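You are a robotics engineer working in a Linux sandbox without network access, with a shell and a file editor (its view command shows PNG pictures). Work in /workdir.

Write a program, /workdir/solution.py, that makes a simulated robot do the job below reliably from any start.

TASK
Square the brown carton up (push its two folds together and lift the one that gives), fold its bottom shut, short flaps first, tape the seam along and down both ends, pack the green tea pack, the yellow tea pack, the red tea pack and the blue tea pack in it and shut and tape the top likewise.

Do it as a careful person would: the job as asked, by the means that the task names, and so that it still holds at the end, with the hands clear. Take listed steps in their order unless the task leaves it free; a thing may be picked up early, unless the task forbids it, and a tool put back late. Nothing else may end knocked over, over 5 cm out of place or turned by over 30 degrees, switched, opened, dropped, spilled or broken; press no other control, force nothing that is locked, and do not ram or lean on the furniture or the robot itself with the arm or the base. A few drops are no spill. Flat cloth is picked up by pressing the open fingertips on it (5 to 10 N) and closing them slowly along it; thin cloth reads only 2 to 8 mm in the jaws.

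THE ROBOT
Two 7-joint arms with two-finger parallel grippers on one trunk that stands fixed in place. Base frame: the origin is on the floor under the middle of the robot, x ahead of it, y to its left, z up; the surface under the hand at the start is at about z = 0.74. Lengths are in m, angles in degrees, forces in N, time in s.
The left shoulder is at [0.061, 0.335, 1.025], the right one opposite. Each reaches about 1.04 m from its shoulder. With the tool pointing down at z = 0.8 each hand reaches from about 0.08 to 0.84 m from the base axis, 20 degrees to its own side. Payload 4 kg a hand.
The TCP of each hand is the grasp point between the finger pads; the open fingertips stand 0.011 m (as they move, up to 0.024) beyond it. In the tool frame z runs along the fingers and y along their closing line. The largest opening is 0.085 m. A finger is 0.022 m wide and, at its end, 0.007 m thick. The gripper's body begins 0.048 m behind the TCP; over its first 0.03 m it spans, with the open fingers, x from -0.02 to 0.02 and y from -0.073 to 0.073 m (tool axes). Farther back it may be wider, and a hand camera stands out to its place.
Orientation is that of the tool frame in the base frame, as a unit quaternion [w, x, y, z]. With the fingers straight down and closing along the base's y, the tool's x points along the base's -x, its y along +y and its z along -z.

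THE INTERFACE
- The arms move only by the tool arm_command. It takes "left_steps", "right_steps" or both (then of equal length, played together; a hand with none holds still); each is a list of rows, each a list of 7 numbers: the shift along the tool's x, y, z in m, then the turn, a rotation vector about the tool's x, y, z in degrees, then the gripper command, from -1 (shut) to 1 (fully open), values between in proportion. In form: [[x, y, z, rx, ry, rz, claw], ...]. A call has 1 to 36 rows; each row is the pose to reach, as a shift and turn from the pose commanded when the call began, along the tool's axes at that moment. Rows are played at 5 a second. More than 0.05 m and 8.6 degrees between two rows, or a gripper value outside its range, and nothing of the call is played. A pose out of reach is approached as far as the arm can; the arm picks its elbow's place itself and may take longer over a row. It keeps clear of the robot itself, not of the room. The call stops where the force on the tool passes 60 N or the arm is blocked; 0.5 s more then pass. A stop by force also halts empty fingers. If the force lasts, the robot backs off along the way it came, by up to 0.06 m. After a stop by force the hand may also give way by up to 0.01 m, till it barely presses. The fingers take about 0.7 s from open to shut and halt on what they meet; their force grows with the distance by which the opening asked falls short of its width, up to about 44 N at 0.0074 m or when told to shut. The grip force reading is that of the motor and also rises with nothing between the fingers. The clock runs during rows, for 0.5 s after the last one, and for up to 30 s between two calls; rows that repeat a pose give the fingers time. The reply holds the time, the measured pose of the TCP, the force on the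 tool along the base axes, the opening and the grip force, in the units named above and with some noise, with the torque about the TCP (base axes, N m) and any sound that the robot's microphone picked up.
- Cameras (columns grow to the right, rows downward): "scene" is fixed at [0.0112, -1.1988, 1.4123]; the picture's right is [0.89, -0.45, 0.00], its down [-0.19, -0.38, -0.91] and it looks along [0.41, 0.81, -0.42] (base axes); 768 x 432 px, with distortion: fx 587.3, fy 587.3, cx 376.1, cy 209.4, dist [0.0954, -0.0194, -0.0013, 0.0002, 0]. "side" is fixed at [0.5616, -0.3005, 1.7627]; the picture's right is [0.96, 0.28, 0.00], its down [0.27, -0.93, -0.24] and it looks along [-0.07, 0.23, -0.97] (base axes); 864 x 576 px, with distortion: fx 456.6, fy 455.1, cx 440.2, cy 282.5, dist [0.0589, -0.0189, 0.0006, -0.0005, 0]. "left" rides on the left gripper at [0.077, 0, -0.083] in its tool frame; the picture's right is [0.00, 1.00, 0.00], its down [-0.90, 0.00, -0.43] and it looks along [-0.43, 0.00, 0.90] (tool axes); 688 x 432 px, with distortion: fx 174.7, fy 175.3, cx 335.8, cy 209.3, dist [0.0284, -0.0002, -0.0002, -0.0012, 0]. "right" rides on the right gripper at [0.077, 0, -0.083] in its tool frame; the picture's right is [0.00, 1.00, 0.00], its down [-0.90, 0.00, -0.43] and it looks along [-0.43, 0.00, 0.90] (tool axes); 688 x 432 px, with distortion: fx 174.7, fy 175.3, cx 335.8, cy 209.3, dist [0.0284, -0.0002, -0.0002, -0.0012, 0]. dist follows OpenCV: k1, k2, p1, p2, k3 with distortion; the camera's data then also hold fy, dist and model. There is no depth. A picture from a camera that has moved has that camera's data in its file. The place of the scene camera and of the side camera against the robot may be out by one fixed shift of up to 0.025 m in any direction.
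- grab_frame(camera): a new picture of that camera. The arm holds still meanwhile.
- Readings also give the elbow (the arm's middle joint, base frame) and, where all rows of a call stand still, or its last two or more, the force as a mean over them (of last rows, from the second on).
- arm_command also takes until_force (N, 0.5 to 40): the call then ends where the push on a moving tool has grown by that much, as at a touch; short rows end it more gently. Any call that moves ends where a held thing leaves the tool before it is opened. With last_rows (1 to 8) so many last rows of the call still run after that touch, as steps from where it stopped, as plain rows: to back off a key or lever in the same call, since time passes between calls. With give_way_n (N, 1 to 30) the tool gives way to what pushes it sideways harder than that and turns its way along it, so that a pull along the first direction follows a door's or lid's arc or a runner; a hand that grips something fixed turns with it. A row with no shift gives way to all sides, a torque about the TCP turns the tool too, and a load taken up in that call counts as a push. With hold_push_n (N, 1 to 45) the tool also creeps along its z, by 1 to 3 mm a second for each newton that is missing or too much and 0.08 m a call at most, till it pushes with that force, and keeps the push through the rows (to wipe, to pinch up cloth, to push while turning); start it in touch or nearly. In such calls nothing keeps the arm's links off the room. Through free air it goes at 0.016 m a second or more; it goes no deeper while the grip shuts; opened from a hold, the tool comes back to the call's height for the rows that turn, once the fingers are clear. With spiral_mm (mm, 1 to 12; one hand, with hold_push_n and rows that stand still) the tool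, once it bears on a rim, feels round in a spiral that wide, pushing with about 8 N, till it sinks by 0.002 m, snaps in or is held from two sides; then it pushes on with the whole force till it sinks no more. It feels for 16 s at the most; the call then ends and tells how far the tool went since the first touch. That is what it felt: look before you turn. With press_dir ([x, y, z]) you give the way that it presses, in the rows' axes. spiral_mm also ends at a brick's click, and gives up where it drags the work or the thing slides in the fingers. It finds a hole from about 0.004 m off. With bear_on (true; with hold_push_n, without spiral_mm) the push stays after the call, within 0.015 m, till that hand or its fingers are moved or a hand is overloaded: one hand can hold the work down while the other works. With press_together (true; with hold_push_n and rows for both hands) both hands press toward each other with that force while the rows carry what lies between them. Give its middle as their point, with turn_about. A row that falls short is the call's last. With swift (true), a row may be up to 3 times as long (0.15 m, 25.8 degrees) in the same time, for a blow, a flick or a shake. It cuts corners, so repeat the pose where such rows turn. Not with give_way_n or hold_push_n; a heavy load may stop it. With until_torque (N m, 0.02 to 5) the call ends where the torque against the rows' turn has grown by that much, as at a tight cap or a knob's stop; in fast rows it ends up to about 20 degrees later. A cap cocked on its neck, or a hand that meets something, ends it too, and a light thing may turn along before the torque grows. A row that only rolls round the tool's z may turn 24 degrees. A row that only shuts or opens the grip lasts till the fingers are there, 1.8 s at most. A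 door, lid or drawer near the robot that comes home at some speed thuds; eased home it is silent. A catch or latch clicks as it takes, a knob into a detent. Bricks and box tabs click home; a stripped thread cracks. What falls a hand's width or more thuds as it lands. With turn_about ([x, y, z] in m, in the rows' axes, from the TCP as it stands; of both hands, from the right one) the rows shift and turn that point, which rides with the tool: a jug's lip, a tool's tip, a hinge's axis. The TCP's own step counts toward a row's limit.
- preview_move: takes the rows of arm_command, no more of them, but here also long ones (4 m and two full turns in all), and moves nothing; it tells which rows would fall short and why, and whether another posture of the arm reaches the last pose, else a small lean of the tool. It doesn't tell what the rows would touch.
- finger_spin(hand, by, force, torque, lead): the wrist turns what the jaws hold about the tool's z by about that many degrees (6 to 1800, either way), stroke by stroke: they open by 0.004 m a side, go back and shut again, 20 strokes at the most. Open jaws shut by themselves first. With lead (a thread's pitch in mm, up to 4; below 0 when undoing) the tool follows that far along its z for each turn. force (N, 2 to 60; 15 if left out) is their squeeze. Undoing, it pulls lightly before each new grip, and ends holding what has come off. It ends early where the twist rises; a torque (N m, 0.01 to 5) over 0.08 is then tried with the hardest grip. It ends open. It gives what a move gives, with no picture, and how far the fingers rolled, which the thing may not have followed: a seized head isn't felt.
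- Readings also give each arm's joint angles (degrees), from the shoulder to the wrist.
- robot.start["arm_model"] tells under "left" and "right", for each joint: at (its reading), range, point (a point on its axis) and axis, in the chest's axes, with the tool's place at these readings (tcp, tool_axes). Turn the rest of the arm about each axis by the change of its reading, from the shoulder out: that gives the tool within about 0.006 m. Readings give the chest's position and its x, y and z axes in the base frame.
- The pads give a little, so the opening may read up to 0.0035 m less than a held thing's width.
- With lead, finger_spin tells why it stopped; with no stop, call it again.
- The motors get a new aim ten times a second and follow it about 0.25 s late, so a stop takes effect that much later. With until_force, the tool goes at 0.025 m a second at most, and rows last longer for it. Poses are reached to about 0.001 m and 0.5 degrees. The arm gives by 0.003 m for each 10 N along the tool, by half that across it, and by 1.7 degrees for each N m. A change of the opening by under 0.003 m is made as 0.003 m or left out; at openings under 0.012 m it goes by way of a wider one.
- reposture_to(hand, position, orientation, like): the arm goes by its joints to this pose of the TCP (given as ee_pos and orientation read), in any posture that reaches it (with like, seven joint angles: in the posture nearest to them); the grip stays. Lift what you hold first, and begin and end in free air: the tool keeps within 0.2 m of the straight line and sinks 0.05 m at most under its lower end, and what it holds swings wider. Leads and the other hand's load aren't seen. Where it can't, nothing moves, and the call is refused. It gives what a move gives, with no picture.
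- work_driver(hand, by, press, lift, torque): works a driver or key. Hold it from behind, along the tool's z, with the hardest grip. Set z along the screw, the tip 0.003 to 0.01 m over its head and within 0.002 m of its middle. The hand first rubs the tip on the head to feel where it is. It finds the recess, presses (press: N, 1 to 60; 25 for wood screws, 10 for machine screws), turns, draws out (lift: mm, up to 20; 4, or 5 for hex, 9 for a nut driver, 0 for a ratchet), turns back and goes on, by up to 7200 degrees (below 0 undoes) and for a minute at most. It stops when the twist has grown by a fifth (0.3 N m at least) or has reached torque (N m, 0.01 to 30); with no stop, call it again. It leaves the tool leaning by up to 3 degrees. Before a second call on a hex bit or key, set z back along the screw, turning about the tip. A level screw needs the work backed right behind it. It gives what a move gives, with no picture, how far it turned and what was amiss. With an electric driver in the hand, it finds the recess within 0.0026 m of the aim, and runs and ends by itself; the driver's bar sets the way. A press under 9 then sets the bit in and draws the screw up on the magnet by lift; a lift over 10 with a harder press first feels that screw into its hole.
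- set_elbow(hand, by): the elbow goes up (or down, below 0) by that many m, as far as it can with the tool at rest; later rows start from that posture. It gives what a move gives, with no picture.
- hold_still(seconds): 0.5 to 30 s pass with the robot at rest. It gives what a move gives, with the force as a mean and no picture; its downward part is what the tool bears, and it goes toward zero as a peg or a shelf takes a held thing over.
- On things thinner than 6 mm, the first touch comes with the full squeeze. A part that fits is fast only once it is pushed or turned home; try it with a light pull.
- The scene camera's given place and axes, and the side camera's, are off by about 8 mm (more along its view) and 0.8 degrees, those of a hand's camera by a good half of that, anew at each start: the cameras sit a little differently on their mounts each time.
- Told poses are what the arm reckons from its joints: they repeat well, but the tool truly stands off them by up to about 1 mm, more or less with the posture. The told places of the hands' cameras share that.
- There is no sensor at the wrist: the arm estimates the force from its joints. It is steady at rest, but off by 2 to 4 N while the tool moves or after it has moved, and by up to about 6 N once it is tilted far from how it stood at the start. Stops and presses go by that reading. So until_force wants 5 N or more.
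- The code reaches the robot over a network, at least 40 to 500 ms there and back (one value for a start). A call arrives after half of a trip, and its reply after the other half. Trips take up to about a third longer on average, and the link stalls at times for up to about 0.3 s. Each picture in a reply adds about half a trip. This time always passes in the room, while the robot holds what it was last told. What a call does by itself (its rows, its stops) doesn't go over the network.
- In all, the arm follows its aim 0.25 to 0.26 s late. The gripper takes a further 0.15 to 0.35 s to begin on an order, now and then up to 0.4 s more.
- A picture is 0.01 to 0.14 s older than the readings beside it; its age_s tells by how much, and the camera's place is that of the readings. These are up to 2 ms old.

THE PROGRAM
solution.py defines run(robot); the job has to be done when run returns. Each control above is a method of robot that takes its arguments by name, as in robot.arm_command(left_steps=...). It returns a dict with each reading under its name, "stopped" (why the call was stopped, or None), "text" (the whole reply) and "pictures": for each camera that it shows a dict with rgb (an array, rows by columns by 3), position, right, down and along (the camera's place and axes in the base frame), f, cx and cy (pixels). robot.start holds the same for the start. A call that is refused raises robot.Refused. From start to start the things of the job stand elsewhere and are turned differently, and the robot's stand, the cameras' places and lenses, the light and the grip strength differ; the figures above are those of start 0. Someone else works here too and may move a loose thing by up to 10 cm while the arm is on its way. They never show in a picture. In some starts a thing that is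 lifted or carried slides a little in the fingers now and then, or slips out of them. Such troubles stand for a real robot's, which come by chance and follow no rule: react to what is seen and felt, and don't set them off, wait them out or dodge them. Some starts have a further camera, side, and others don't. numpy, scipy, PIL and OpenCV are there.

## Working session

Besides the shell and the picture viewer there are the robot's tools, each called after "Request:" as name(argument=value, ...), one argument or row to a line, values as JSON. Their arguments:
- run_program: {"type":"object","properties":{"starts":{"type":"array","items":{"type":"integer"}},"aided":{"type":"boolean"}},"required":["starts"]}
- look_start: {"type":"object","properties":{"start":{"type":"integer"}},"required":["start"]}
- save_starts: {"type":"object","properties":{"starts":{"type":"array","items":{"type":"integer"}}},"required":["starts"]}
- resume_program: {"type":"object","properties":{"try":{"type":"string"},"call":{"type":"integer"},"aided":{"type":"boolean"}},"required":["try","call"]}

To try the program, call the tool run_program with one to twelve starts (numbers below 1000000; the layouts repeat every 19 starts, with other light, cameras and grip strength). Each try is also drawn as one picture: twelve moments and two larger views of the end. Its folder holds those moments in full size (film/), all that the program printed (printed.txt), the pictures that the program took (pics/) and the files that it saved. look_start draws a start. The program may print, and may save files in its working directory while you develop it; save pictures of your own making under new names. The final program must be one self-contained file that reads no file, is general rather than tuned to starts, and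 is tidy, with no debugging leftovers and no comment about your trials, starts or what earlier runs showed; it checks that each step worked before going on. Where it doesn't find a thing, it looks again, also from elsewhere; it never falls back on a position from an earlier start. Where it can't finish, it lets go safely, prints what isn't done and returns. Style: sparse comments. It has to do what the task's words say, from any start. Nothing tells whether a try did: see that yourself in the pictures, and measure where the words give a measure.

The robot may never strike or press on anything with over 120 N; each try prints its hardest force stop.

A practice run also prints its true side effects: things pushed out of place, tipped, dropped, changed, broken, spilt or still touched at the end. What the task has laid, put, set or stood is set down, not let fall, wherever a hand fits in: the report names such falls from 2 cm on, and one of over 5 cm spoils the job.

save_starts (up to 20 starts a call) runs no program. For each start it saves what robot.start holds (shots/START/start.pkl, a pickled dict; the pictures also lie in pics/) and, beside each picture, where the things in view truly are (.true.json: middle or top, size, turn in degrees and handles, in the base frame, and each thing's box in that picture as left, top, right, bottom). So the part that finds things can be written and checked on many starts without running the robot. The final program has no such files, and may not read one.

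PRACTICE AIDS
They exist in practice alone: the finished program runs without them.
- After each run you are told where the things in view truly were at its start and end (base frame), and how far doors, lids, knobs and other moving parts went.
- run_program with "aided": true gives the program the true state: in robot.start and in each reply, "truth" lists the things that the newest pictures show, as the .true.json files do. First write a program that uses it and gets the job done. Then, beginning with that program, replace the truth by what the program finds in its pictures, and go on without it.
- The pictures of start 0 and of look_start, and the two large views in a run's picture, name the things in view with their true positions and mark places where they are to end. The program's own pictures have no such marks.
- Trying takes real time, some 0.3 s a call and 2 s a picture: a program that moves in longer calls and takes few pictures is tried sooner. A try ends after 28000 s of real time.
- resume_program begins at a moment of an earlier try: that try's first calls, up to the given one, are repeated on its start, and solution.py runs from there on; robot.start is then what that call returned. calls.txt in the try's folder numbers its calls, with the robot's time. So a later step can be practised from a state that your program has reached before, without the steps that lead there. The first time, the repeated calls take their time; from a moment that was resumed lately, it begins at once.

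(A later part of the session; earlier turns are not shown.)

View /workdir/tmp/side0.png

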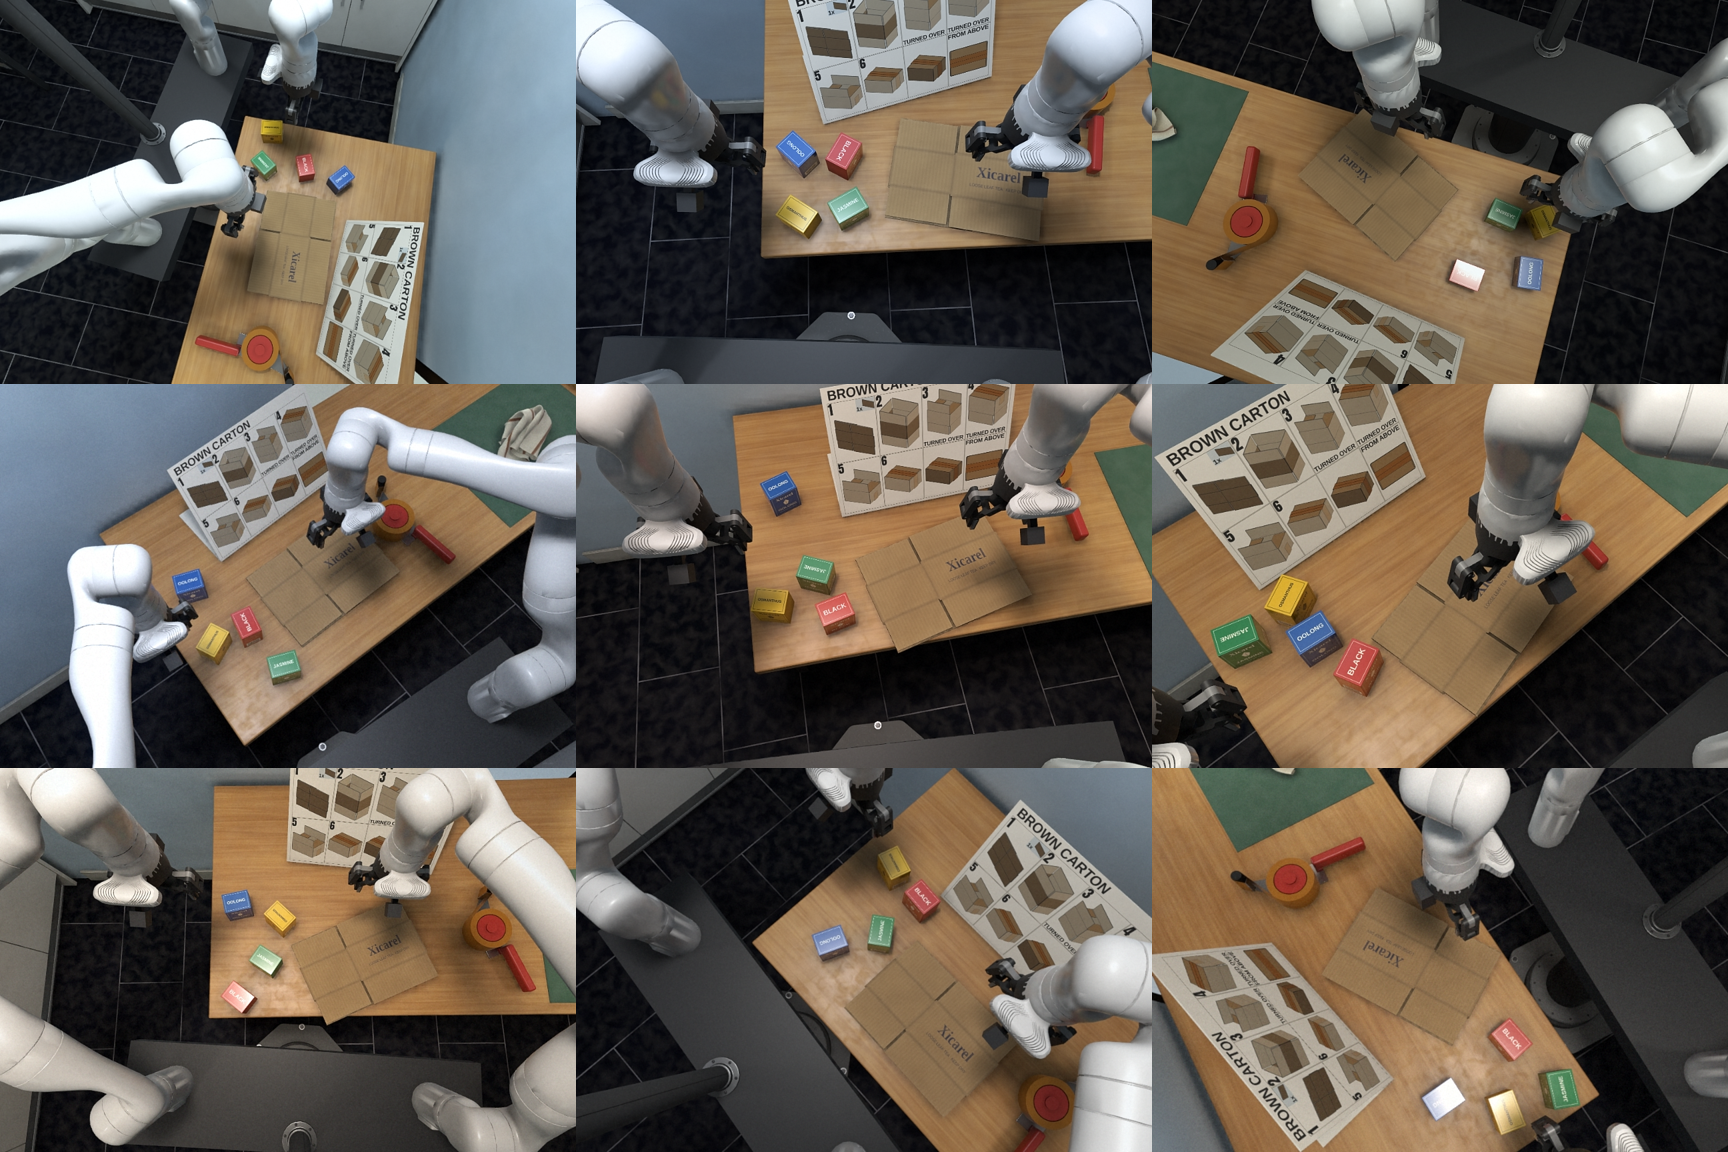

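View /workdir/tmp/side1.png

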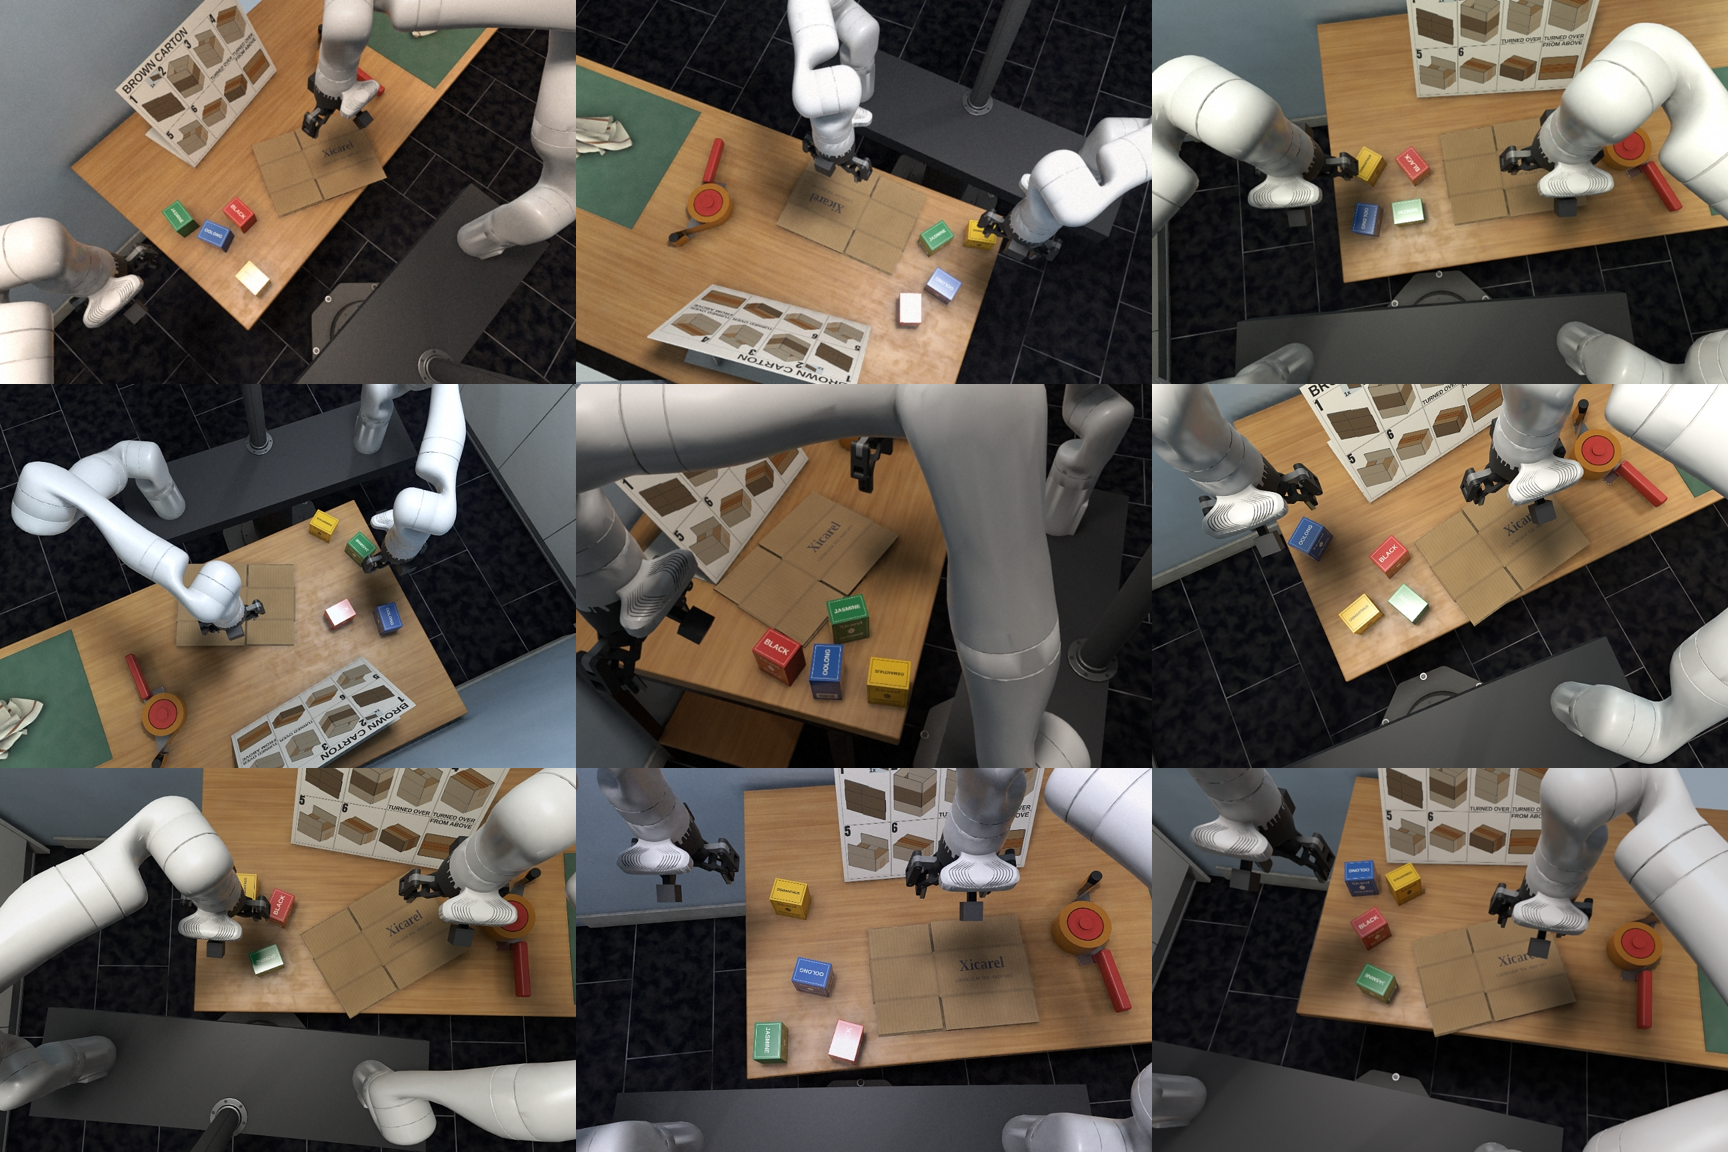

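```bash
cd /workdir; python3 -c "
import importlib.metadata as m
print(sorted((d.metadata['Name'],d.version) for d in m.distributions()))"; grep -h -o '{"name": "red tape gun[^}]*}' shots/*/pics/*.true.json
```

```text
[('PyOpenGL', '3.1.10'), ('absl-py', '2.2.2'), ('etils', '1.12.0'), ('fsspec', '2024.12.0'), ('glfw', '2.10.0'), ('importlib_resources', '6.4.4'), ('mujoco', '3.10.0'), ('numpy', '2.3.5'), ('opencv-python-headless', '4.12.0.88'), ('pillow', '12.3.0'), ('scipy', '1.16.1'), ('typing_extensions', '4.15.0'), ('zipp', '3.21.0')]
{"name": "red tape gun", "centre": [0.618, -0.518, 0.769], "size": [0.307, 0.125, 0.058], "yaw": 7.0, "tilt": 0, "foot_top_z": [0.74, 0.798], "handles": [[0.528, -0.547, 0.769]], "box": [-45, 179, 64, 293]}
{"name": "red tape gun", "centre": [0.618, -0.518, 0.769], "size": [0.307, 0.125, 0.058], "yaw": 7.0, "tilt": 0, "foot_top_z": [0.74, 0.798], "handles": [[0.528, -0.547, 0.769]], "box": [135, 134, 245, 283]}
{"name": "red tape gun", "centre": [0.618, -0.518, 0.769], "size": [0.307, 0.125, 0.058], "yaw": 7.0, "tilt": 0, "foot_top_z": [0.74, 0.798], "handles": [[0.528, -0.547, 0.769]], "box": [394, 32, 469, 90]}
{"name": "red tape gun", "centre": [0.618, -0.518, 0.769], "size": [0.307, 0.125, 0.058], "yaw": 7.0, "tilt": 0, "foot_top_z": [0.74, 0.798], "handles": [[0.528, -0.547, 0.769]], "box": [186, 404, 282, 578]}
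```

```bash
cd /workdir; python3 -c "
from PIL import Image
a=Image.open('shots/5/pics/000_side.png').crop((0,0,430,320)).resize((1290,960),Image.LANCZOS)
a.save('tmp/a.png')
ims=[Image.open(f'shots/{s}/pics/000_scene.png').resize((512,288)) for s in range(19)]
M=Image.new('RGB',(512*4,288*5))
for i,im in enumerate(ims): M.paste(im,(i%4*512,i//4*288))
M.save('tmp/scene.png')
"
```

```text
(no output)
```

View /workdir/tmp/a.png

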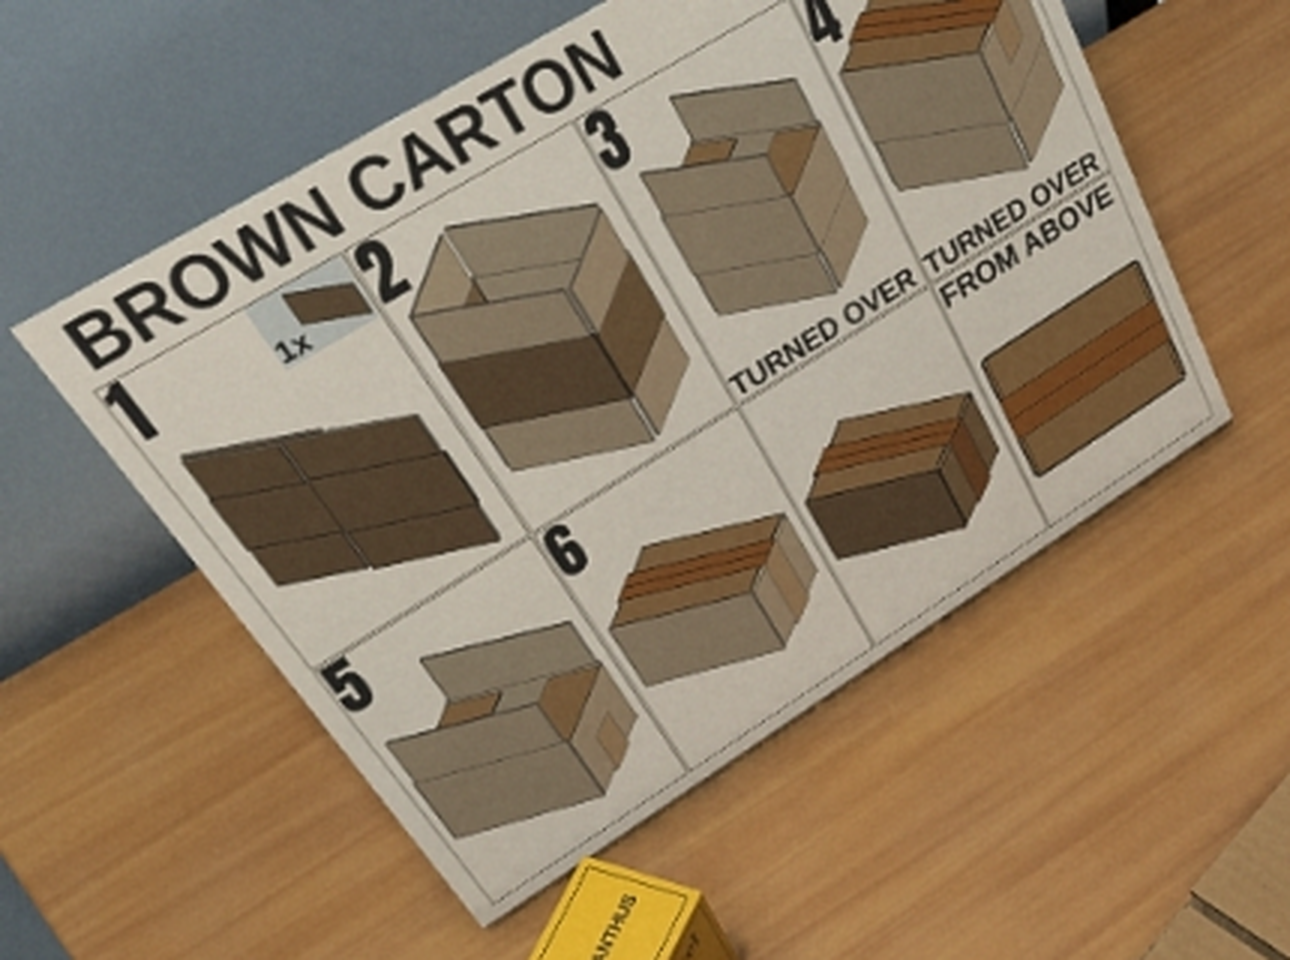

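View /workdir/tmp/scene.png

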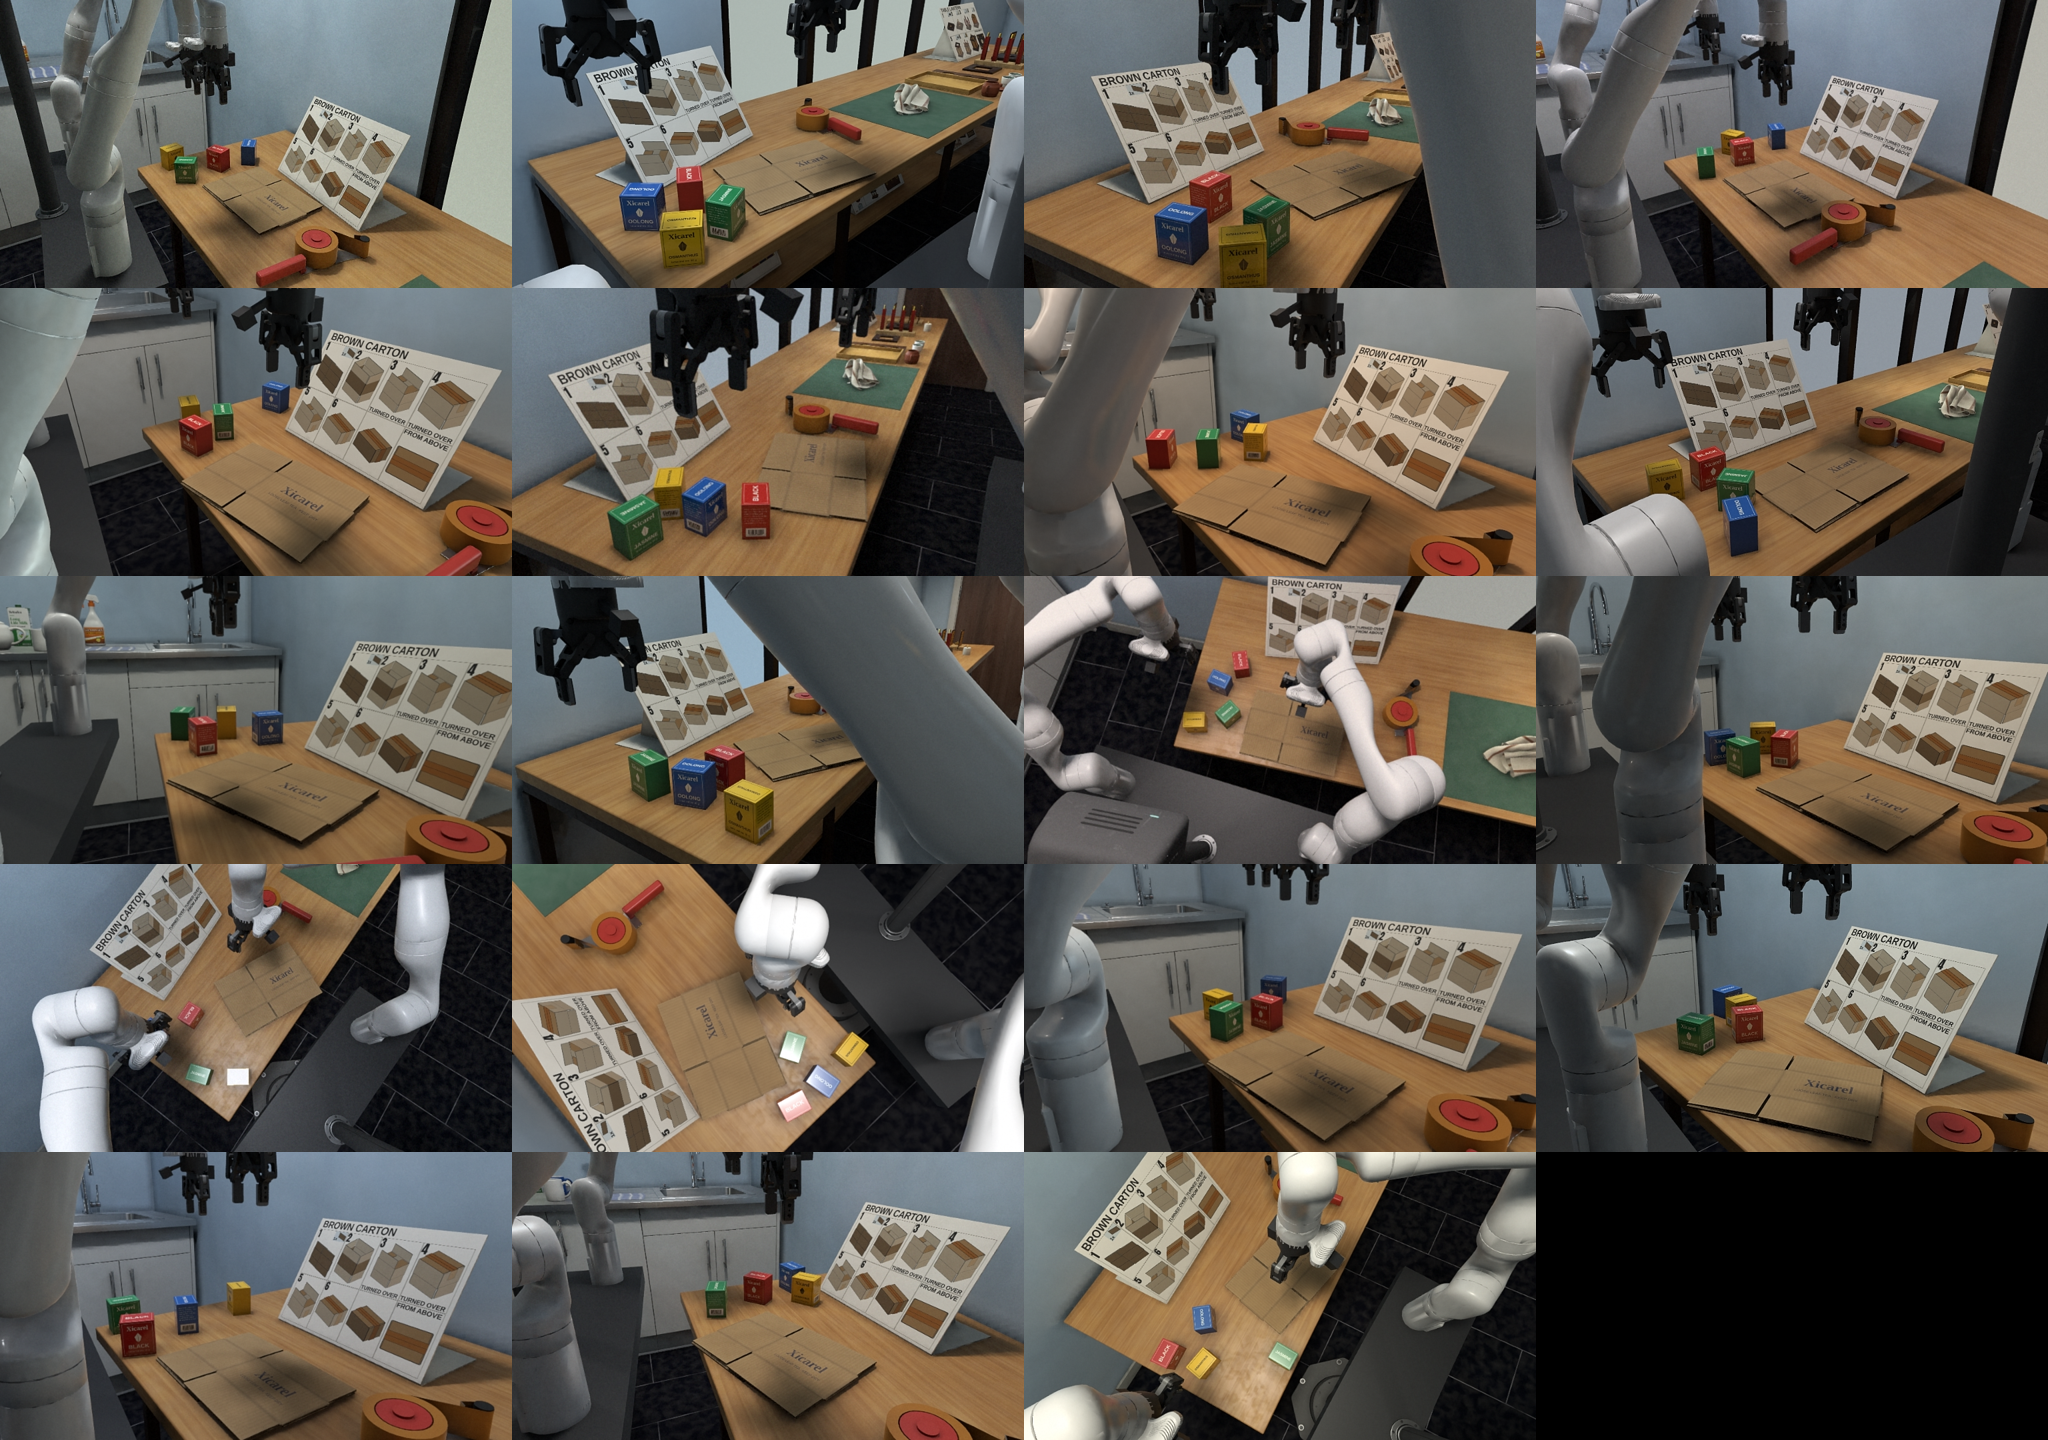

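```bash
cd /workdir; mkdir -p src exp; cat > src/base.py <<'E'
import math
import time

import cv2
import numpy as np
from scipy import ndimage, optimize
from scipy.spatial.transform import Rotation as Rot

L, R = "left", "right"
X, Y, Z = np.eye(3)


def vec(*a):
    return np.array(a, float)


def unit(v):
    return np.asarray(v, float) / np.linalg.norm(v)


def turn(axis, deg):
    return Rot.from_rotvec(unit(axis) * math.radians(deg)).as_matrix()


def pose(p=(0, 0, 0), rot=None):
    T = np.eye(4)
    T[:3, 3] = p
    if rot is not None:
        T[:3, :3] = rot
    return T


def inv(T):
    return pose(-T[:3, :3].T @ T[:3, 3], T[:3, :3].T)


def carry(T, pts):
    return np.asarray(pts, float) @ T[:3, :3].T + T[:3, 3]


def shifted(T, d):
    return pose(T[:3, 3] + d, T[:3, :3])


def about(point, axis, deg):
    rot = turn(axis, deg)
    return pose(np.asarray(point, float) - rot @ np.asarray(point, float), rot)


def aim(z, x):
    """Tool axes with the fingers along z and the camera on the side of x."""
    z = unit(z)
    x = unit(np.asarray(x, float) - z * np.dot(x, z))
    return np.column_stack([x, np.cross(z, x), z])


def rotvec(rot):
    return Rot.from_matrix(rot).as_rotvec()


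def apart(A, B):
    return (np.linalg.norm(A[:3, 3] - B[:3, 3]),
            math.degrees(np.linalg.norm(rotvec(A[:3, :3].T @ B[:3, :3]))))


def blend(A, B, t):
    rot = A[:3, :3] @ Rot.from_rotvec(t * rotvec(A[:3, :3].T @ B[:3, :3])).as_matrix()
    return pose(A[:3, 3] * (1 - t) + B[:3, 3] * t, rot)
E
cat > exp/bot0.py <<'E'

import pickle, json
np.set_printoptions(precision=4, suppress=True, linewidth=170)

class Bot:
    def __init__(self, robot):
        self.robot = robot
        self.last = robot.start
        self.cmd = {h: self.at(h) for h in (L, R)}
        self.gap = {h: min(0.085, self.last[h + "_finger_gap"]) for h in (L, R)}
        self.n = 0
        self.truth = {}
        self.note(self.last)

    def note(self, r):
        for t in r.get("truth", None) or []:
            if isinstance(t, dict):
                self.truth[t["name"]] = t

    def at(self, h):
        w, x, y, z = self.last[h + "_orientation"]
        return pose(self.last[h + "_ee_pos"], Rot.from_quat([x, y, z, w]).as_matrix())

    def force(self, h):
        return np.array(self.last[h + "_wrist_force"])

    def show(self, tag=""):
        r = self.last
        print(f"[{r['clock']:.1f}] {tag} stop={r['stopped']}")
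        for h in (L, R):
            print("   ", h[0], np.array(r[h + "_ee_pos"]), "err", np.round(1000 * (np.array(r[h + "_ee_pos"]) - self.cmd[h][:3, 3]), 1), "%.1fdeg" % apart(self.at(h), self.cmd[h])[1], "F", r[h + "_wrist_force"], "T", r[h + "_torque"], "gap", r[h + "_finger_gap"], r[h + "_grasp_force"], "q", np.round(r[h + "_joint angles"]))
        for l in r["text"].split("\n"):
            if not l.startswith(("left_", "right_", "chest", "clock")):
                print("    >", l)

    def go(self, left=None, right=None, lgap=None, rgap=None, speed=0.2, spin=40, rows=1, **kw):
        """Each of left/right: a pose or a list of poses (equal length)."""
        way = {L: left, R: right}
        way = {h: (w if isinstance(w, list) else [w]) for h, w in way.items() if w is not None}
        for h, g in ((L, lgap), (R, rgap)):
            if g is not None:
                self.gap[h] = g
                if h not in way:
                    way[h] = [self.cmd[h]]
        m = max(len(w) for w in way.values())
        way = {h: w + [w[-1]] * (m - len(w)) for h, w in way.items()}
        path = {h: [] for h in way}
        prev = dict(self.cmd)
        for i in range(m):
            n = rows
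            for h in way:
                d, a = apart(prev[h], way[h][i])
                n = max(n, math.ceil(d / (speed / 5) - 1e-6), math.ceil(a / (spin / 5) - 1e-6))
            for h in way:
                path[h] += [blend(prev[h], way[h][i], (k + 1) / n) for k in range(n)]
                prev[h] = way[h][i]
        total = len(next(iter(path.values())))
        for a in range(0, total, 36):
            args = dict(kw)
            for h in path:
                back = inv(self.cmd[h])
                out = []
                for T in path[h][a:a + 36]:
                    D = back @ T
                    out.append([*map(float, D[:3, 3]), *map(float, np.degrees(rotvec(D[:3, :3]))), float(np.clip(self.gap[h] / 0.085 * 2 - 1, -1, 1))])
                args[h + "_steps"] = out
            self.last = self.robot.arm_command(**args)
            self.note(self.last)
            for h in path:
                self.cmd[h] = path[h][a:a + 36][-1]
            if self.last["stopped"] or "hold_push_n" in kw or "give_way_n" in kw:
                self.show("(cut)")
                for h in path:
                    self.cmd[h] = self.at(h)
                if self.last["stopped"]:
                    return False
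        return True

    def look(self, cam, name=None):
        r = self.robot.grab_frame(camera=cam)
        self.note(r)
        p = r["pictures"][cam]
        self.n += 1
        pickle.dump(dict(p, truth=r.get("truth"), cam=cam, hands={h: self.at(h) for h in (L, R)}, gaps={h: self.last[h + "_finger_gap"] for h in (L, R)}), open(f"v_{name or self.n}.pkl", "wb"))
        return p

CAM_P = vec(0.077, 0, -0.083)
CAM_R = np.column_stack([vec(0, 1, 0), unit(vec(-0.903, 0, -0.43)), unit(vec(-0.43, 0, 0.903))])

def view_pose(eye, target, down):
    z = unit(np.array(target) - eye)
    y = unit(np.array(down) - z * np.dot(down, z))
    C = pose(eye, np.column_stack([np.cross(y, z), y, z]))
    return C @ inv(pose(CAM_P, CAM_R))
E
cat > exp/e1.py <<'E'

def run(robot):
    b = Bot(robot)
    print([k for k in robot.start])
    print(type(robot.start.get("truth")))
    t0 = time.time()
    D = aim(-Z, -X)
    b.go(right=pose((0.62, -0.52, 1.0), D)); b.show(); print([k for k in b.last], list(b.last["pictures"]))
    print(time.time() - t0)
    b.look(R, "top0")
    print(time.time() - t0)
    print(b.truth.get("red tape gun"))
    for i, (x, y, z) in enumerate([(0.62, -0.52, 0.98), (0.73, -0.50, 0.95), (0.52, -0.545, 0.95)]):
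        b.go(right=view_pose(vec(x, y, z), (x, y, 0), X)); b.show()
        b.look(R, f"top{i+1}")
    # from the side, leaning
    for i, (eye, tg) in enumerate([((0.72, -0.38, 0.88), (0.73, -0.5, 0.79)), ((0.74, -0.64, 0.88), (0.73, -0.5, 0.79)), ((0.60, -0.36, 0.88), (0.60, -0.5, 0.80)), ((0.60, -0.68, 0.88), (0.60, -0.52, 0.80))]):
        T = view_pose(vec(*eye), tg, Z)
        b.go(right=shifted(b.cmd[R], (0, 0, 1.0 - b.cmd[R][2, 3])))
        b.go(right=pose((0.62, -0.52, 1.0), D))
        b.go(right=[shifted(T, (0, 0, 0.15)), T]); b.show()
        b.look(R, f"side{i}")
    b.go(right=shifted(b.cmd[R], (0, 0, 1.0 - b.cmd[R][2, 3])))
    print(time.time() - t0)
E
cat src/base.py exp/bot0.py > tmp/t.py; cat >> tmp/t.py <<'E'
for eye,tg,dn in [((0.73,-0.5,0.95),(0.73,-0.5,0),X),((0.72, -0.38, 0.88), (0.73, -0.5, 0.79),Z),((0.72, -0.38, 0.88), (0.73, -0.5, 0.79),-Z)]:
    print(view_pose(vec(*eye),tg,dn))
E
python3 tmp/t.py
```

```text
[[-0.9029  0.     -0.4299  0.7638]
 [ 0.      1.      0.     -0.5   ]
 [ 0.4299  0.     -0.9029  0.842 ]
 [ 0.      0.      0.      1.    ]]
[[-0.0735  0.9965  0.0387  0.7289]
 [ 0.8818  0.083  -0.4642 -0.4864]
 [-0.4658  0.     -0.8849  0.8424]
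 [ 0.      0.      0.      1.    ]]
[[ 0.0163 -0.9965  0.0814  0.7255]
 [-0.1955 -0.083  -0.9772 -0.4461]
 [ 0.9806  0.     -0.1961  0.7882]
 [ 0.      0.      0.      1.    ]]
```

```bash
cd /workdir; cat src/base.py exp/bot0.py exp/e1.py > solution.py
```

```text
(no output)
```

Request:
run_program(
  starts=[12],
  aided=true,
)

```text
start 12: the program ran to its end; ended at 40 s after 25 calls; force stops 0; side effects: none; picture: runs/002_start12/film.png
truly, at the start (base frame, m): brown carton middle [0.451, -0.168, 0.742], turned -110.0 degrees; tea pack middle [0.404, 0.161, 0.78], turned -157.0 degrees; brown carton inside top [0.409, -0.153, 0.813], turned -110.0 degrees; tea pack middle [0.3, 0.085, 0.78], turned -140.0 degrees; tea pack middle [0.564, 0.032, 0.78], turned 99.0 degrees; tea pack middle [0.621, 0.153, 0.78], turned -5.0 degrees; brown carton front top flap middle [0.532, -0.197, 0.742], turned to 0.0 degrees (shut 90.0, open 0.0); brown carton left top flap middle [0.539, -0.168, 0.748], turned to 0.0 degrees (shut 90.0, open 0.0); brown carton back top flap middle [0.485, -0.329, 0.751], turned to 0.0 degrees (shut 90.0, open 0.0); brown carton left wall middle [0.461, -0.14, 0.748], turned to 2.0 degrees (shut 90.0, open 0.0); brown carton back wall middle [0.404, -0.3, 0.751], turned to 178.0 degrees (shut 90.0, open 0.0); brown carton left bottom flap middle [0.384, -0.112, 0.748], turned to 0.0 degrees (shut 90.0, open 0.0); brown carton front bottom flap middle [0.37, -0.139, 0.742], turned to 0.0 degrees (shut 90.0, open 0.0); brown carton back bottom flap middle [0.322, -0.27, 0.751], turned to 0.0 degrees (shut 90.0, open 0.0); carton leaflet middle [0.824, -0.135, 0.873], turned -80.0 degrees; red tape gun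 middle [0.618, -0.518, 0.769], turned 7.0 degrees
truly, at the end (base frame, m): brown carton middle [0.451, -0.168, 0.742], turned -110.0 degrees; tea pack middle [0.404, 0.161, 0.78], turned -157.0 degrees; brown carton inside top [0.409, -0.153, 0.813], turned -110.0 degrees; tea pack middle [0.3, 0.085, 0.78], turned -140.0 degrees; tea pack middle [0.564, 0.032, 0.78], turned 99.0 degrees; tea pack middle [0.621, 0.153, 0.78], turned -5.0 degrees; brown carton right top flap middle [0.471, -0.356, 0.744], turned to -0.0 degrees (shut 90.0, open 0.0); brown carton back top flap middle [0.485, -0.329, 0.751], turned to 0.0 degrees (shut 90.0, open 0.0); brown carton right wall middle [0.393, -0.328, 0.744], turned to 2.0 degrees (shut 90.0, open 0.0); brown carton back wall middle [0.404, -0.3, 0.751], turned to 178.0 degrees (shut 90.0, open 0.0); brown carton right bottom flap middle [0.316, -0.3, 0.744], turned to -0.0 degrees (shut 90.0, open 0.0); red tape gun middle [0.618, -0.518, 0.769], turned 7.0 degrees; brown carton back bottom flap middle [0.322, -0.27, 0.751], turned to 0.0 degrees (shut 90.0, open 0.0); brown carton left bottom flap middle [0.384, -0.112, 0.748], turned to 0.0 degrees (shut 90.0, open 0.0); brown carton left wall middle [0.461, -0.14, 0.748], turned to 2.0 degrees (shut 90.0, open 0.0); brown carton left top flap middle [0.539, -0.168, 0.748], turned to 0.0 degrees (shut 90.0, open 0.0)
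truly, parts that move: brown carton front top flap turns from 90 (shut) to 0 (open) degrees: 0 at the start, 0 to 0 on the way, 0 at the end; brown carton left top flap turns from 90 (shut) to 0 (open) degrees: 0 at the start, 0 to 0 on the way, 0 at the end; brown carton back top flap turns from 90 (shut) to 0 (open) degrees: 0 at the start, 0 to 0 on the way, 0 at the end; brown carton left wall turns from 90 (shut) to 0 (open) degrees: 2 at the start, 2 to 2 on the way, 2 at the end; brown carton back wall turns from 90 (shut) to 0 (open) degrees: 178 at the start, 178 to 178 on the way, 178 at the end; brown carton left bottom flap turns from 90 (shut) to 0 (open) degrees: 0 at the start, 0 to 0 on the way, 0 at the end; brown carton front bottom flap turns from 90 (shut) to 0 (open) degrees: 0 at the start, 0 to 0 on the way, 0 at the end; brown carton back bottom flap turns from 90 (shut) to 0 (open) degrees: 0 at the start, 0 to 0 on the way, 0 at the end
t its end (1 is at the shoulder); short by 0.036 m and 0.0 degrees)
    > right joints allow a turn about the tool's z of: [350.0, 0.0]
[7.0]  stop=None
    l [0.5223 0.1522 1.0182] err [ 0.1 -0.4 -0.2] 0.1deg F [0.3, 0.0, -0.6] T [0.13, -0.07, 0.0] gap 0.0851 0.0 q [ -1.  31. -38.  76.  19.  79. 144.]
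    r [ 0.4331 -0.5624  0.8876] err [-120.7  -17.4   45.6] 13.4deg F [0.9, 0.1, -0.7] T [-0.01, 0.12, 0.13] gap 0.0851 0.1 q [-65.  69. -90.  89.  64. 102. 156.]
    > right joints allow a turn about the tool's z of: [360.0, -20.0]
[14.1]  stop=None
    l [0.5222 0.1524 1.0183] err [ 0.  -0.2 -0.1] 0.0deg F [-0.1, 0.4, 0.0] T [0.07, 0.06, -0.05] gap 0.0851 0.2 q [ -1.  31. -38.  76.  19.  79. 144.]
    r [ 0.6043 -0.5047  0.927 ] err [-124.6  -18.3   84.6] 13.3deg F [-0.2, -0.2, -1.8] T [0.16, -0.23, 0.04] gap 0.0851 0.1 q [-38.  47. -61.  94.  78.  73.  45.]
    > right joints allow a turn about the tool's z of: [230.0, -130.0]
[20.5]  stop=None
    l [0.5223 0.1524 1.0184] err [ 0.1 -0.2  0. ] 0.0deg F [-0.9, 0.6, 0.3] T [-0.03, 0.07, -0.01] gap 0.0851 0.0 q [ -1.  31. -38.  76.  19.  79. 144.]
    r [ 0.4934 -0.5391  1.0632] err [-238.8   -8.   213. ] 67.4deg F [0.2, 1.1, -0.1] T [-0.5, 0.04, -0.04] gap 0.0851 0.0 q [ -64.   78. -138.   87.   79.  118.  175.]
    > right hand out of reach, approached as far as the arm can: row 5 (row 5: joint 6, 7 at its end (1 is at the shoulder); short by 0.011 m and 9.0 degrees)
    > right joints allow a turn about the tool's z of: [360.0, 0.0]
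[28.6]  stop=None
    l [0.5223 0.1523 1.0182] err [ 0.1 -0.3 -0.2] 0.0deg F [-0.7, 0.9, -0.1] T [-0.03, -0.14, 0.04] gap 0.0851 0.0 q [ -1.  31. -38.  76.  19.  79. 144.]
    r [ 0.4918 -0.3981  1.0679] err [-108.2   72.5  212.1] 51.7deg F [0.2, -1.3, -1.4] T [0.02, 0.12, 0.18] gap 0.0851 0.2 q [ 20.  47.  43.  52.   1. 118.  61.]
    > right hand out of reach, approached as far as the arm can: row 11 (row 11: joint 6 at its end (1 is at the shoulder); short by 0.005 m and 10.0 degrees)
    > right joints allow a turn about the tool's z of: [240.0, -120.0]
[37.7]  stop=None
    l [0.5223 0.1523 1.0182] err [ 0.1 -0.3 -0.2] 0.0deg F [0.0, 2.1, 0.2] T [-0.14, -0.04, -0.01] gap 0.0851 0.1 q [ -1.  31. -38.  76.  19.  79. 144.]
    r [ 0.3982 -0.4575  0.9414] err [-201.8  110.7   79.5] 51.8deg F [1.2, 1.7, -0.6] T [-0.3, 0.17, 0.03] gap 0.0851 0.1 q [ -81.   94. -132.  119.   68.   96.  173.]
    > right joints allow a turn about the tool's z of: [360.0, -10.0]
43.523377656936646
```

```bash
cd /workdir; ls runs runs/002_start12 runs/002_start12/*/; head -30 runs/002_start12/printed.txt | cut -c1-400; head -8 runs/002_start12/calls.txt | cut -c1-300
```

```text
runs:
002_start12

runs/002_start12:
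calls.txt
film
film.png
pics
printed.txt
solution.py
v_side0.pkl
v_side1.pkl
v_side2.pkl
v_side3.pkl
v_top0.pkl
v_top1.pkl
v_top2.pkl
v_top3.pkl

runs/002_start12/film/:
00_0s.png
01_7s.png
02_7s.png
03_14s.png
04_14s.png
05_21s.png
06_21s.png
07_29s.png
08_29s.png
09_38s.png
10_38s.png
11_40s.png

runs/002_start12/pics/:
000_left.json
000_left.png
000_right.json
000_right.png
000_scene.json
000_scene.png
000_side.json
000_side.png
002_right.json
002_right.png
004_right.json
004_right.png
006_right.json
006_right.png
009_right.json
009_right.png
014_right.json
014_right.png
019_right.json
019_right.png
024_right.json
024_right.png
029_right.json
029_right.png
['stopped', 'text', 'clock', 'left_ee_pos', 'left_orientation', 'left_wrist_force', 'left_torque', 'left_finger_gap', 'left_grasp_force', 'left_joint angles', 'left_elbow', 'right_ee_pos', 'right_orientation', 'right_wrist_force', 'right_torque', 'right_finger_gap', 'right_grasp_force', 'right_joint angles', 'right_elbow', 'chest position', 'chest axes', 'truth', 'pictures', 'arm_model']
<class 'list'>
[2.2]  stop=None
    l [0.5222 0.1526 1.0185] err [0.  0.  0.1] 0.1deg F [0.5, 0.1, -0.2] T [-0.02, 0.08, -0.06] gap 0.0851 0.1 q [ -1.  31. -38.  76.  19.  79. 144.]
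    r [ 0.6198 -0.5206  1.0005] err [-0.2 -0.6  0.5] 0.4deg F [2.0, -0.8, -1.2] T [0.01, 0.32, 0.19] gap 0.0851 0.0 q [-40.  53. -62.  52.  45.  94. 176.]
    > right joints allow a turn about the tool's z of: [360.0, 0.0]
['stopped', 'text', 'clock', 'left_ee_pos', 'left_orientation', 'left_wrist_force', 'left_torque', 'left_finger_gap', 'left_grasp_force', 'left_joint angles', 'left_elbow', 'right_ee_pos', 'right_orientation', 'right_wrist_force', 'right_torque', 'right_finger_gap', 'right_grasp_force', 'right_joint angles', 'right_elbow', "right joints allow a turn about the tool's z of", 'chest position', 'chest
2.182481527328491
2.9242961406707764
{'name': 'red tape gun', 'centre': [0.618, -0.518, 0.769], 'size': [0.307, 0.125, 0.058], 'yaw': 7.0, 'tilt': 0, 'foot_top_z': [0.74, 0.798], 'handles': [[0.528, -0.547, 0.769]]}
[4.0]  stop=None
    l [0.5223 0.1525 1.0184] err [ 0.1 -0.1  0. ] 0.0deg F [0.8, 0.1, -0.2] T [0.1, 0.02, -0.04] gap 0.0851 0.0 q [ -1.  31. -38.  76.  19.  79. 144.]
    r [ 0.6353 -0.5194  0.9357] err [-18.5   0.6  63.7] 12.8deg F [0.9, -0.4, -0.9] T [-0.14, 0.07, 0.18] gap 0.0851 0.1 q [-30.  74. -92.  33.  82. 118. 176.]
    > right hand out of reach, approached as far as the arm can: row 3 (row 3: joint 6, 7 at its end (1 is at the shoulder); short by 0.033 m and 7.0 degrees)
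    > right joints allow a turn about the tool's z of: [350.0, 0.0]
[4.9]  stop=None
    l [0.5223 0.1526 1.0182] err [ 0.1  0.  -0.2] 0.1deg F [0.8, 0.2, -0.3] T [0.09, 0.02, -0.06] gap 0.0851 0.0 q [ -1.  31. -38.  76.  19.  79. 144.]
    r [ 0.6382 -0.5185  0.9348] err [-125.6  -18.5   92.8] 13.2deg F [0.3, -0.9, -1.2] T [0.03, -0.12, 0.05] gap 0.0851 0.0 q [-30.  74. -92.  33.  82. 117. 175.]
    > right hand out of reach, approached as far as the arm can: row 1 (row 1: joint 6, 7 at its end (1 is at the shoulder); short by 0.036 m and 0.0 degrees)
    > right joints allow a turn about the tool's z of: [350.0, 0.0]
[7.0]  stop=None
    l [0.5223 0.1522 1.0182] err [ 0.1 -0.4 -0.2] 0.1deg F [0.3, 0.0, -0.6] T [0.13, -0.07, 0.0] gap 0.0851 0.0 q [ -1.  31. -38.  76.  19.  79. 144.]
    r [ 0.4331 -0.5624  0.8876] err [-120.7  -17.4   45.6] 13.4deg F [0.9, 0.1, -0.7] T [-0.01, 0.12, 0.13] gap 0.0851 0.1 q [-65.  69. -90.  89.  64. 102. 156.]
    > right joints allow a turn about the tool's z of: [360.0, -20.0]
[14.1]  stop=None
    l [0.5222 0.1524 1.0183] err [ 0.  -0.2 -0.1] 0.0deg F [-0.1, 0.4, 0.0] T [0.07, 0.06, -0.05] gap 0.0851 0.2 q [ -1.  31. -38.  76.  19.  79. 144.]
    r [ 0.6043 -0.5047  0.927 ] err [-124.6  -18.3   84.6] 13.3deg F [-0.2, -0.2, -1.8] T [0.16, -0.23, 0.04] gap 0.0851 0.1 q [-38.  47. -61.  94.  78.  73.  45.]
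    > right joints allow a turn about the tool's z of: [230.0, -130.0]
[20.5]  stop=None
    l [0.5223 0.1524 1.0184] err [ 0.1 -0.2  0. ] 0.0deg F [-0.9, 0.6, 0.3] T [-0.03, 0.07, -0.01] gap 0.0851 0.0 q [ -1.  31. -38.  76.  19.  79. 144.]
1 2.2 s arm_command
2 2.3 s grab_frame
3 4.0 s arm_command
4 4.1 s grab_frame
5 4.9 s arm_command
6 5.0 s grab_frame
7 7.0 s arm_command
8 7.1 s grab_frame
```

View /workdir/runs/002_start12/film.png

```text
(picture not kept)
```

```bash
cd /workdir; cat > src/kin.py <<'E'


def skew(a):
    return np.array([[0, -a[2], a[1]], [a[2], 0, -a[0]], [-a[1], a[0], 0]])


class Chain:
    """Kinematics of one arm, from the model that the robot gives."""

    def __init__(self, model, chest):
        self.zero = np.radians(model["at"])
        self.low, self.high = np.radians(np.array(model["range"])).T
        self.points = carry(chest, model["point"])
        self.axes = np.array([unit(chest[:3, :3] @ a) for a in model["axis"]])
        self.k = np.array([skew(a) for a in self.axes])
        self.kk = self.k @ self.k
        axes = Rot.from_matrix(np.array(model["tool_axes"]).T).as_matrix()
        self.tool = chest @ pose(model["tcp"], axes)

    def forward(self, q):
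        d = q - self.zero
        steps = np.eye(3) + np.sin(d)[:, None, None] * self.k + (1 - np.cos(d))[:, None, None] * self.kk
        rot, off = np.eye(3), np.zeros(3)
        points, axes = np.empty((7, 3)), np.empty((7, 3))
        for i in range(7):
            points[i], axes[i] = rot @ self.points[i] + off, rot @ self.axes[i]
            rot = rot @ steps[i]
            off = points[i] - rot @ self.points[i]
        return pose(off, rot) @ self.tool, points, axes

    def solve(self, T, q, rounds=30, ease=0.0):
        """Joints near q that reach T, and how far they miss it."""
        q = np.array(q, float)
        for i in range(rounds):
            at, points, axes = self.forward(q)
            err = np.r_[T[:3, 3] - at[:3, 3], 0.3 * rotvec(T[:3, :3] @ at[:3, :3].T)]
            miss = np.linalg.norm(err)
            if miss < 2e-4 and (i > 1 or not ease):
                break
            J = np.vstack([np.cross(axes, at[:3, 3] - points).T, 0.3 * axes.T])
            back = J.T @ np.linalg.inv(J @ J.T + 4e-4 * np.eye(6))
            dq = back @ err
            if ease and i < 2:
                push = np.maximum(0, self.low + 0.5 - q) - np.maximum(0, q - self.high + 0.5)
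                dq += ease * (push - back @ (J @ push))
            q = np.clip(q + dq * min(1, 0.4 / (np.abs(dq).max() + 1e-9)), self.low, self.high)
        return q, miss

    def margin(self, q):
        return math.degrees(min((q - self.low).min(), (self.high - q).min()))
E
cat > exp/e2.py <<'E'

def run(robot):
    b = Bot(robot)
    D = aim(-Z, X)
    b.go(right=[pose((0.5, -0.35, 1.0), aim(-Z, Y)), pose((0.55, -0.52, 1.0), D)]); b.show()
    for i, (x, y, z) in enumerate([(0.62, -0.52, 0.98), (0.73, -0.50, 0.935), (0.66, -0.54, 0.945), (0.54, -0.545, 0.945)]):
        b.go(right=view_pose(vec(x, y, z), (x, y, 0), -X)); b.show()
        b.look(R, f"top{i}")
    for i, (eye, tg) in enumerate([((0.72, -0.39, 0.87), (0.73, -0.5, 0.79)), ((0.74, -0.63, 0.87), (0.73, -0.5, 0.79)), ((0.60, -0.38, 0.87), (0.60, -0.5, 0.80)), ((0.60, -0.67, 0.87), (0.60, -0.52, 0.79)), ((0.83, -0.5, 0.87), (0.70, -0.5, 0.80))]):
        T = view_pose(vec(*eye), tg, Z)
        b.go(right=[shifted(b.cmd[R], (0, 0, 1.0 - b.cmd[R][2, 3])), pose((0.62, -0.52, 1.0), D), shifted(T, (0, 0, 0.15)), T]); b.show()
        b.look(R, f"side{i}")
    b.go(right=shifted(b.cmd[R], (0, 0, 1.0 - b.cmd[R][2, 3])))
E
python3 - <<'E'
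s=open('/workdir/exp/bot0.py').read()
s=s.replace('''if self.last["stopped"] or "hold_push_n" in kw or "give_way_n" in kw:''','''if self.last["stopped"] or "hold_push_n" in kw or "give_way_n" in kw or "out of reach" in self.last["text"]:''')
s=s.replace("import pickle, json","import pickle, json, builtins\n_log = open('log.txt', 'w', buffering=1)\ndef print(*a, **k):\n    builtins.print(*a, **k, file=_log)\n")
open('/workdir/exp/bot0.py','w').write(s)
E
cat src/base.py exp/bot0.py exp/e2.py > solution.py
```

```text
(no output)
```

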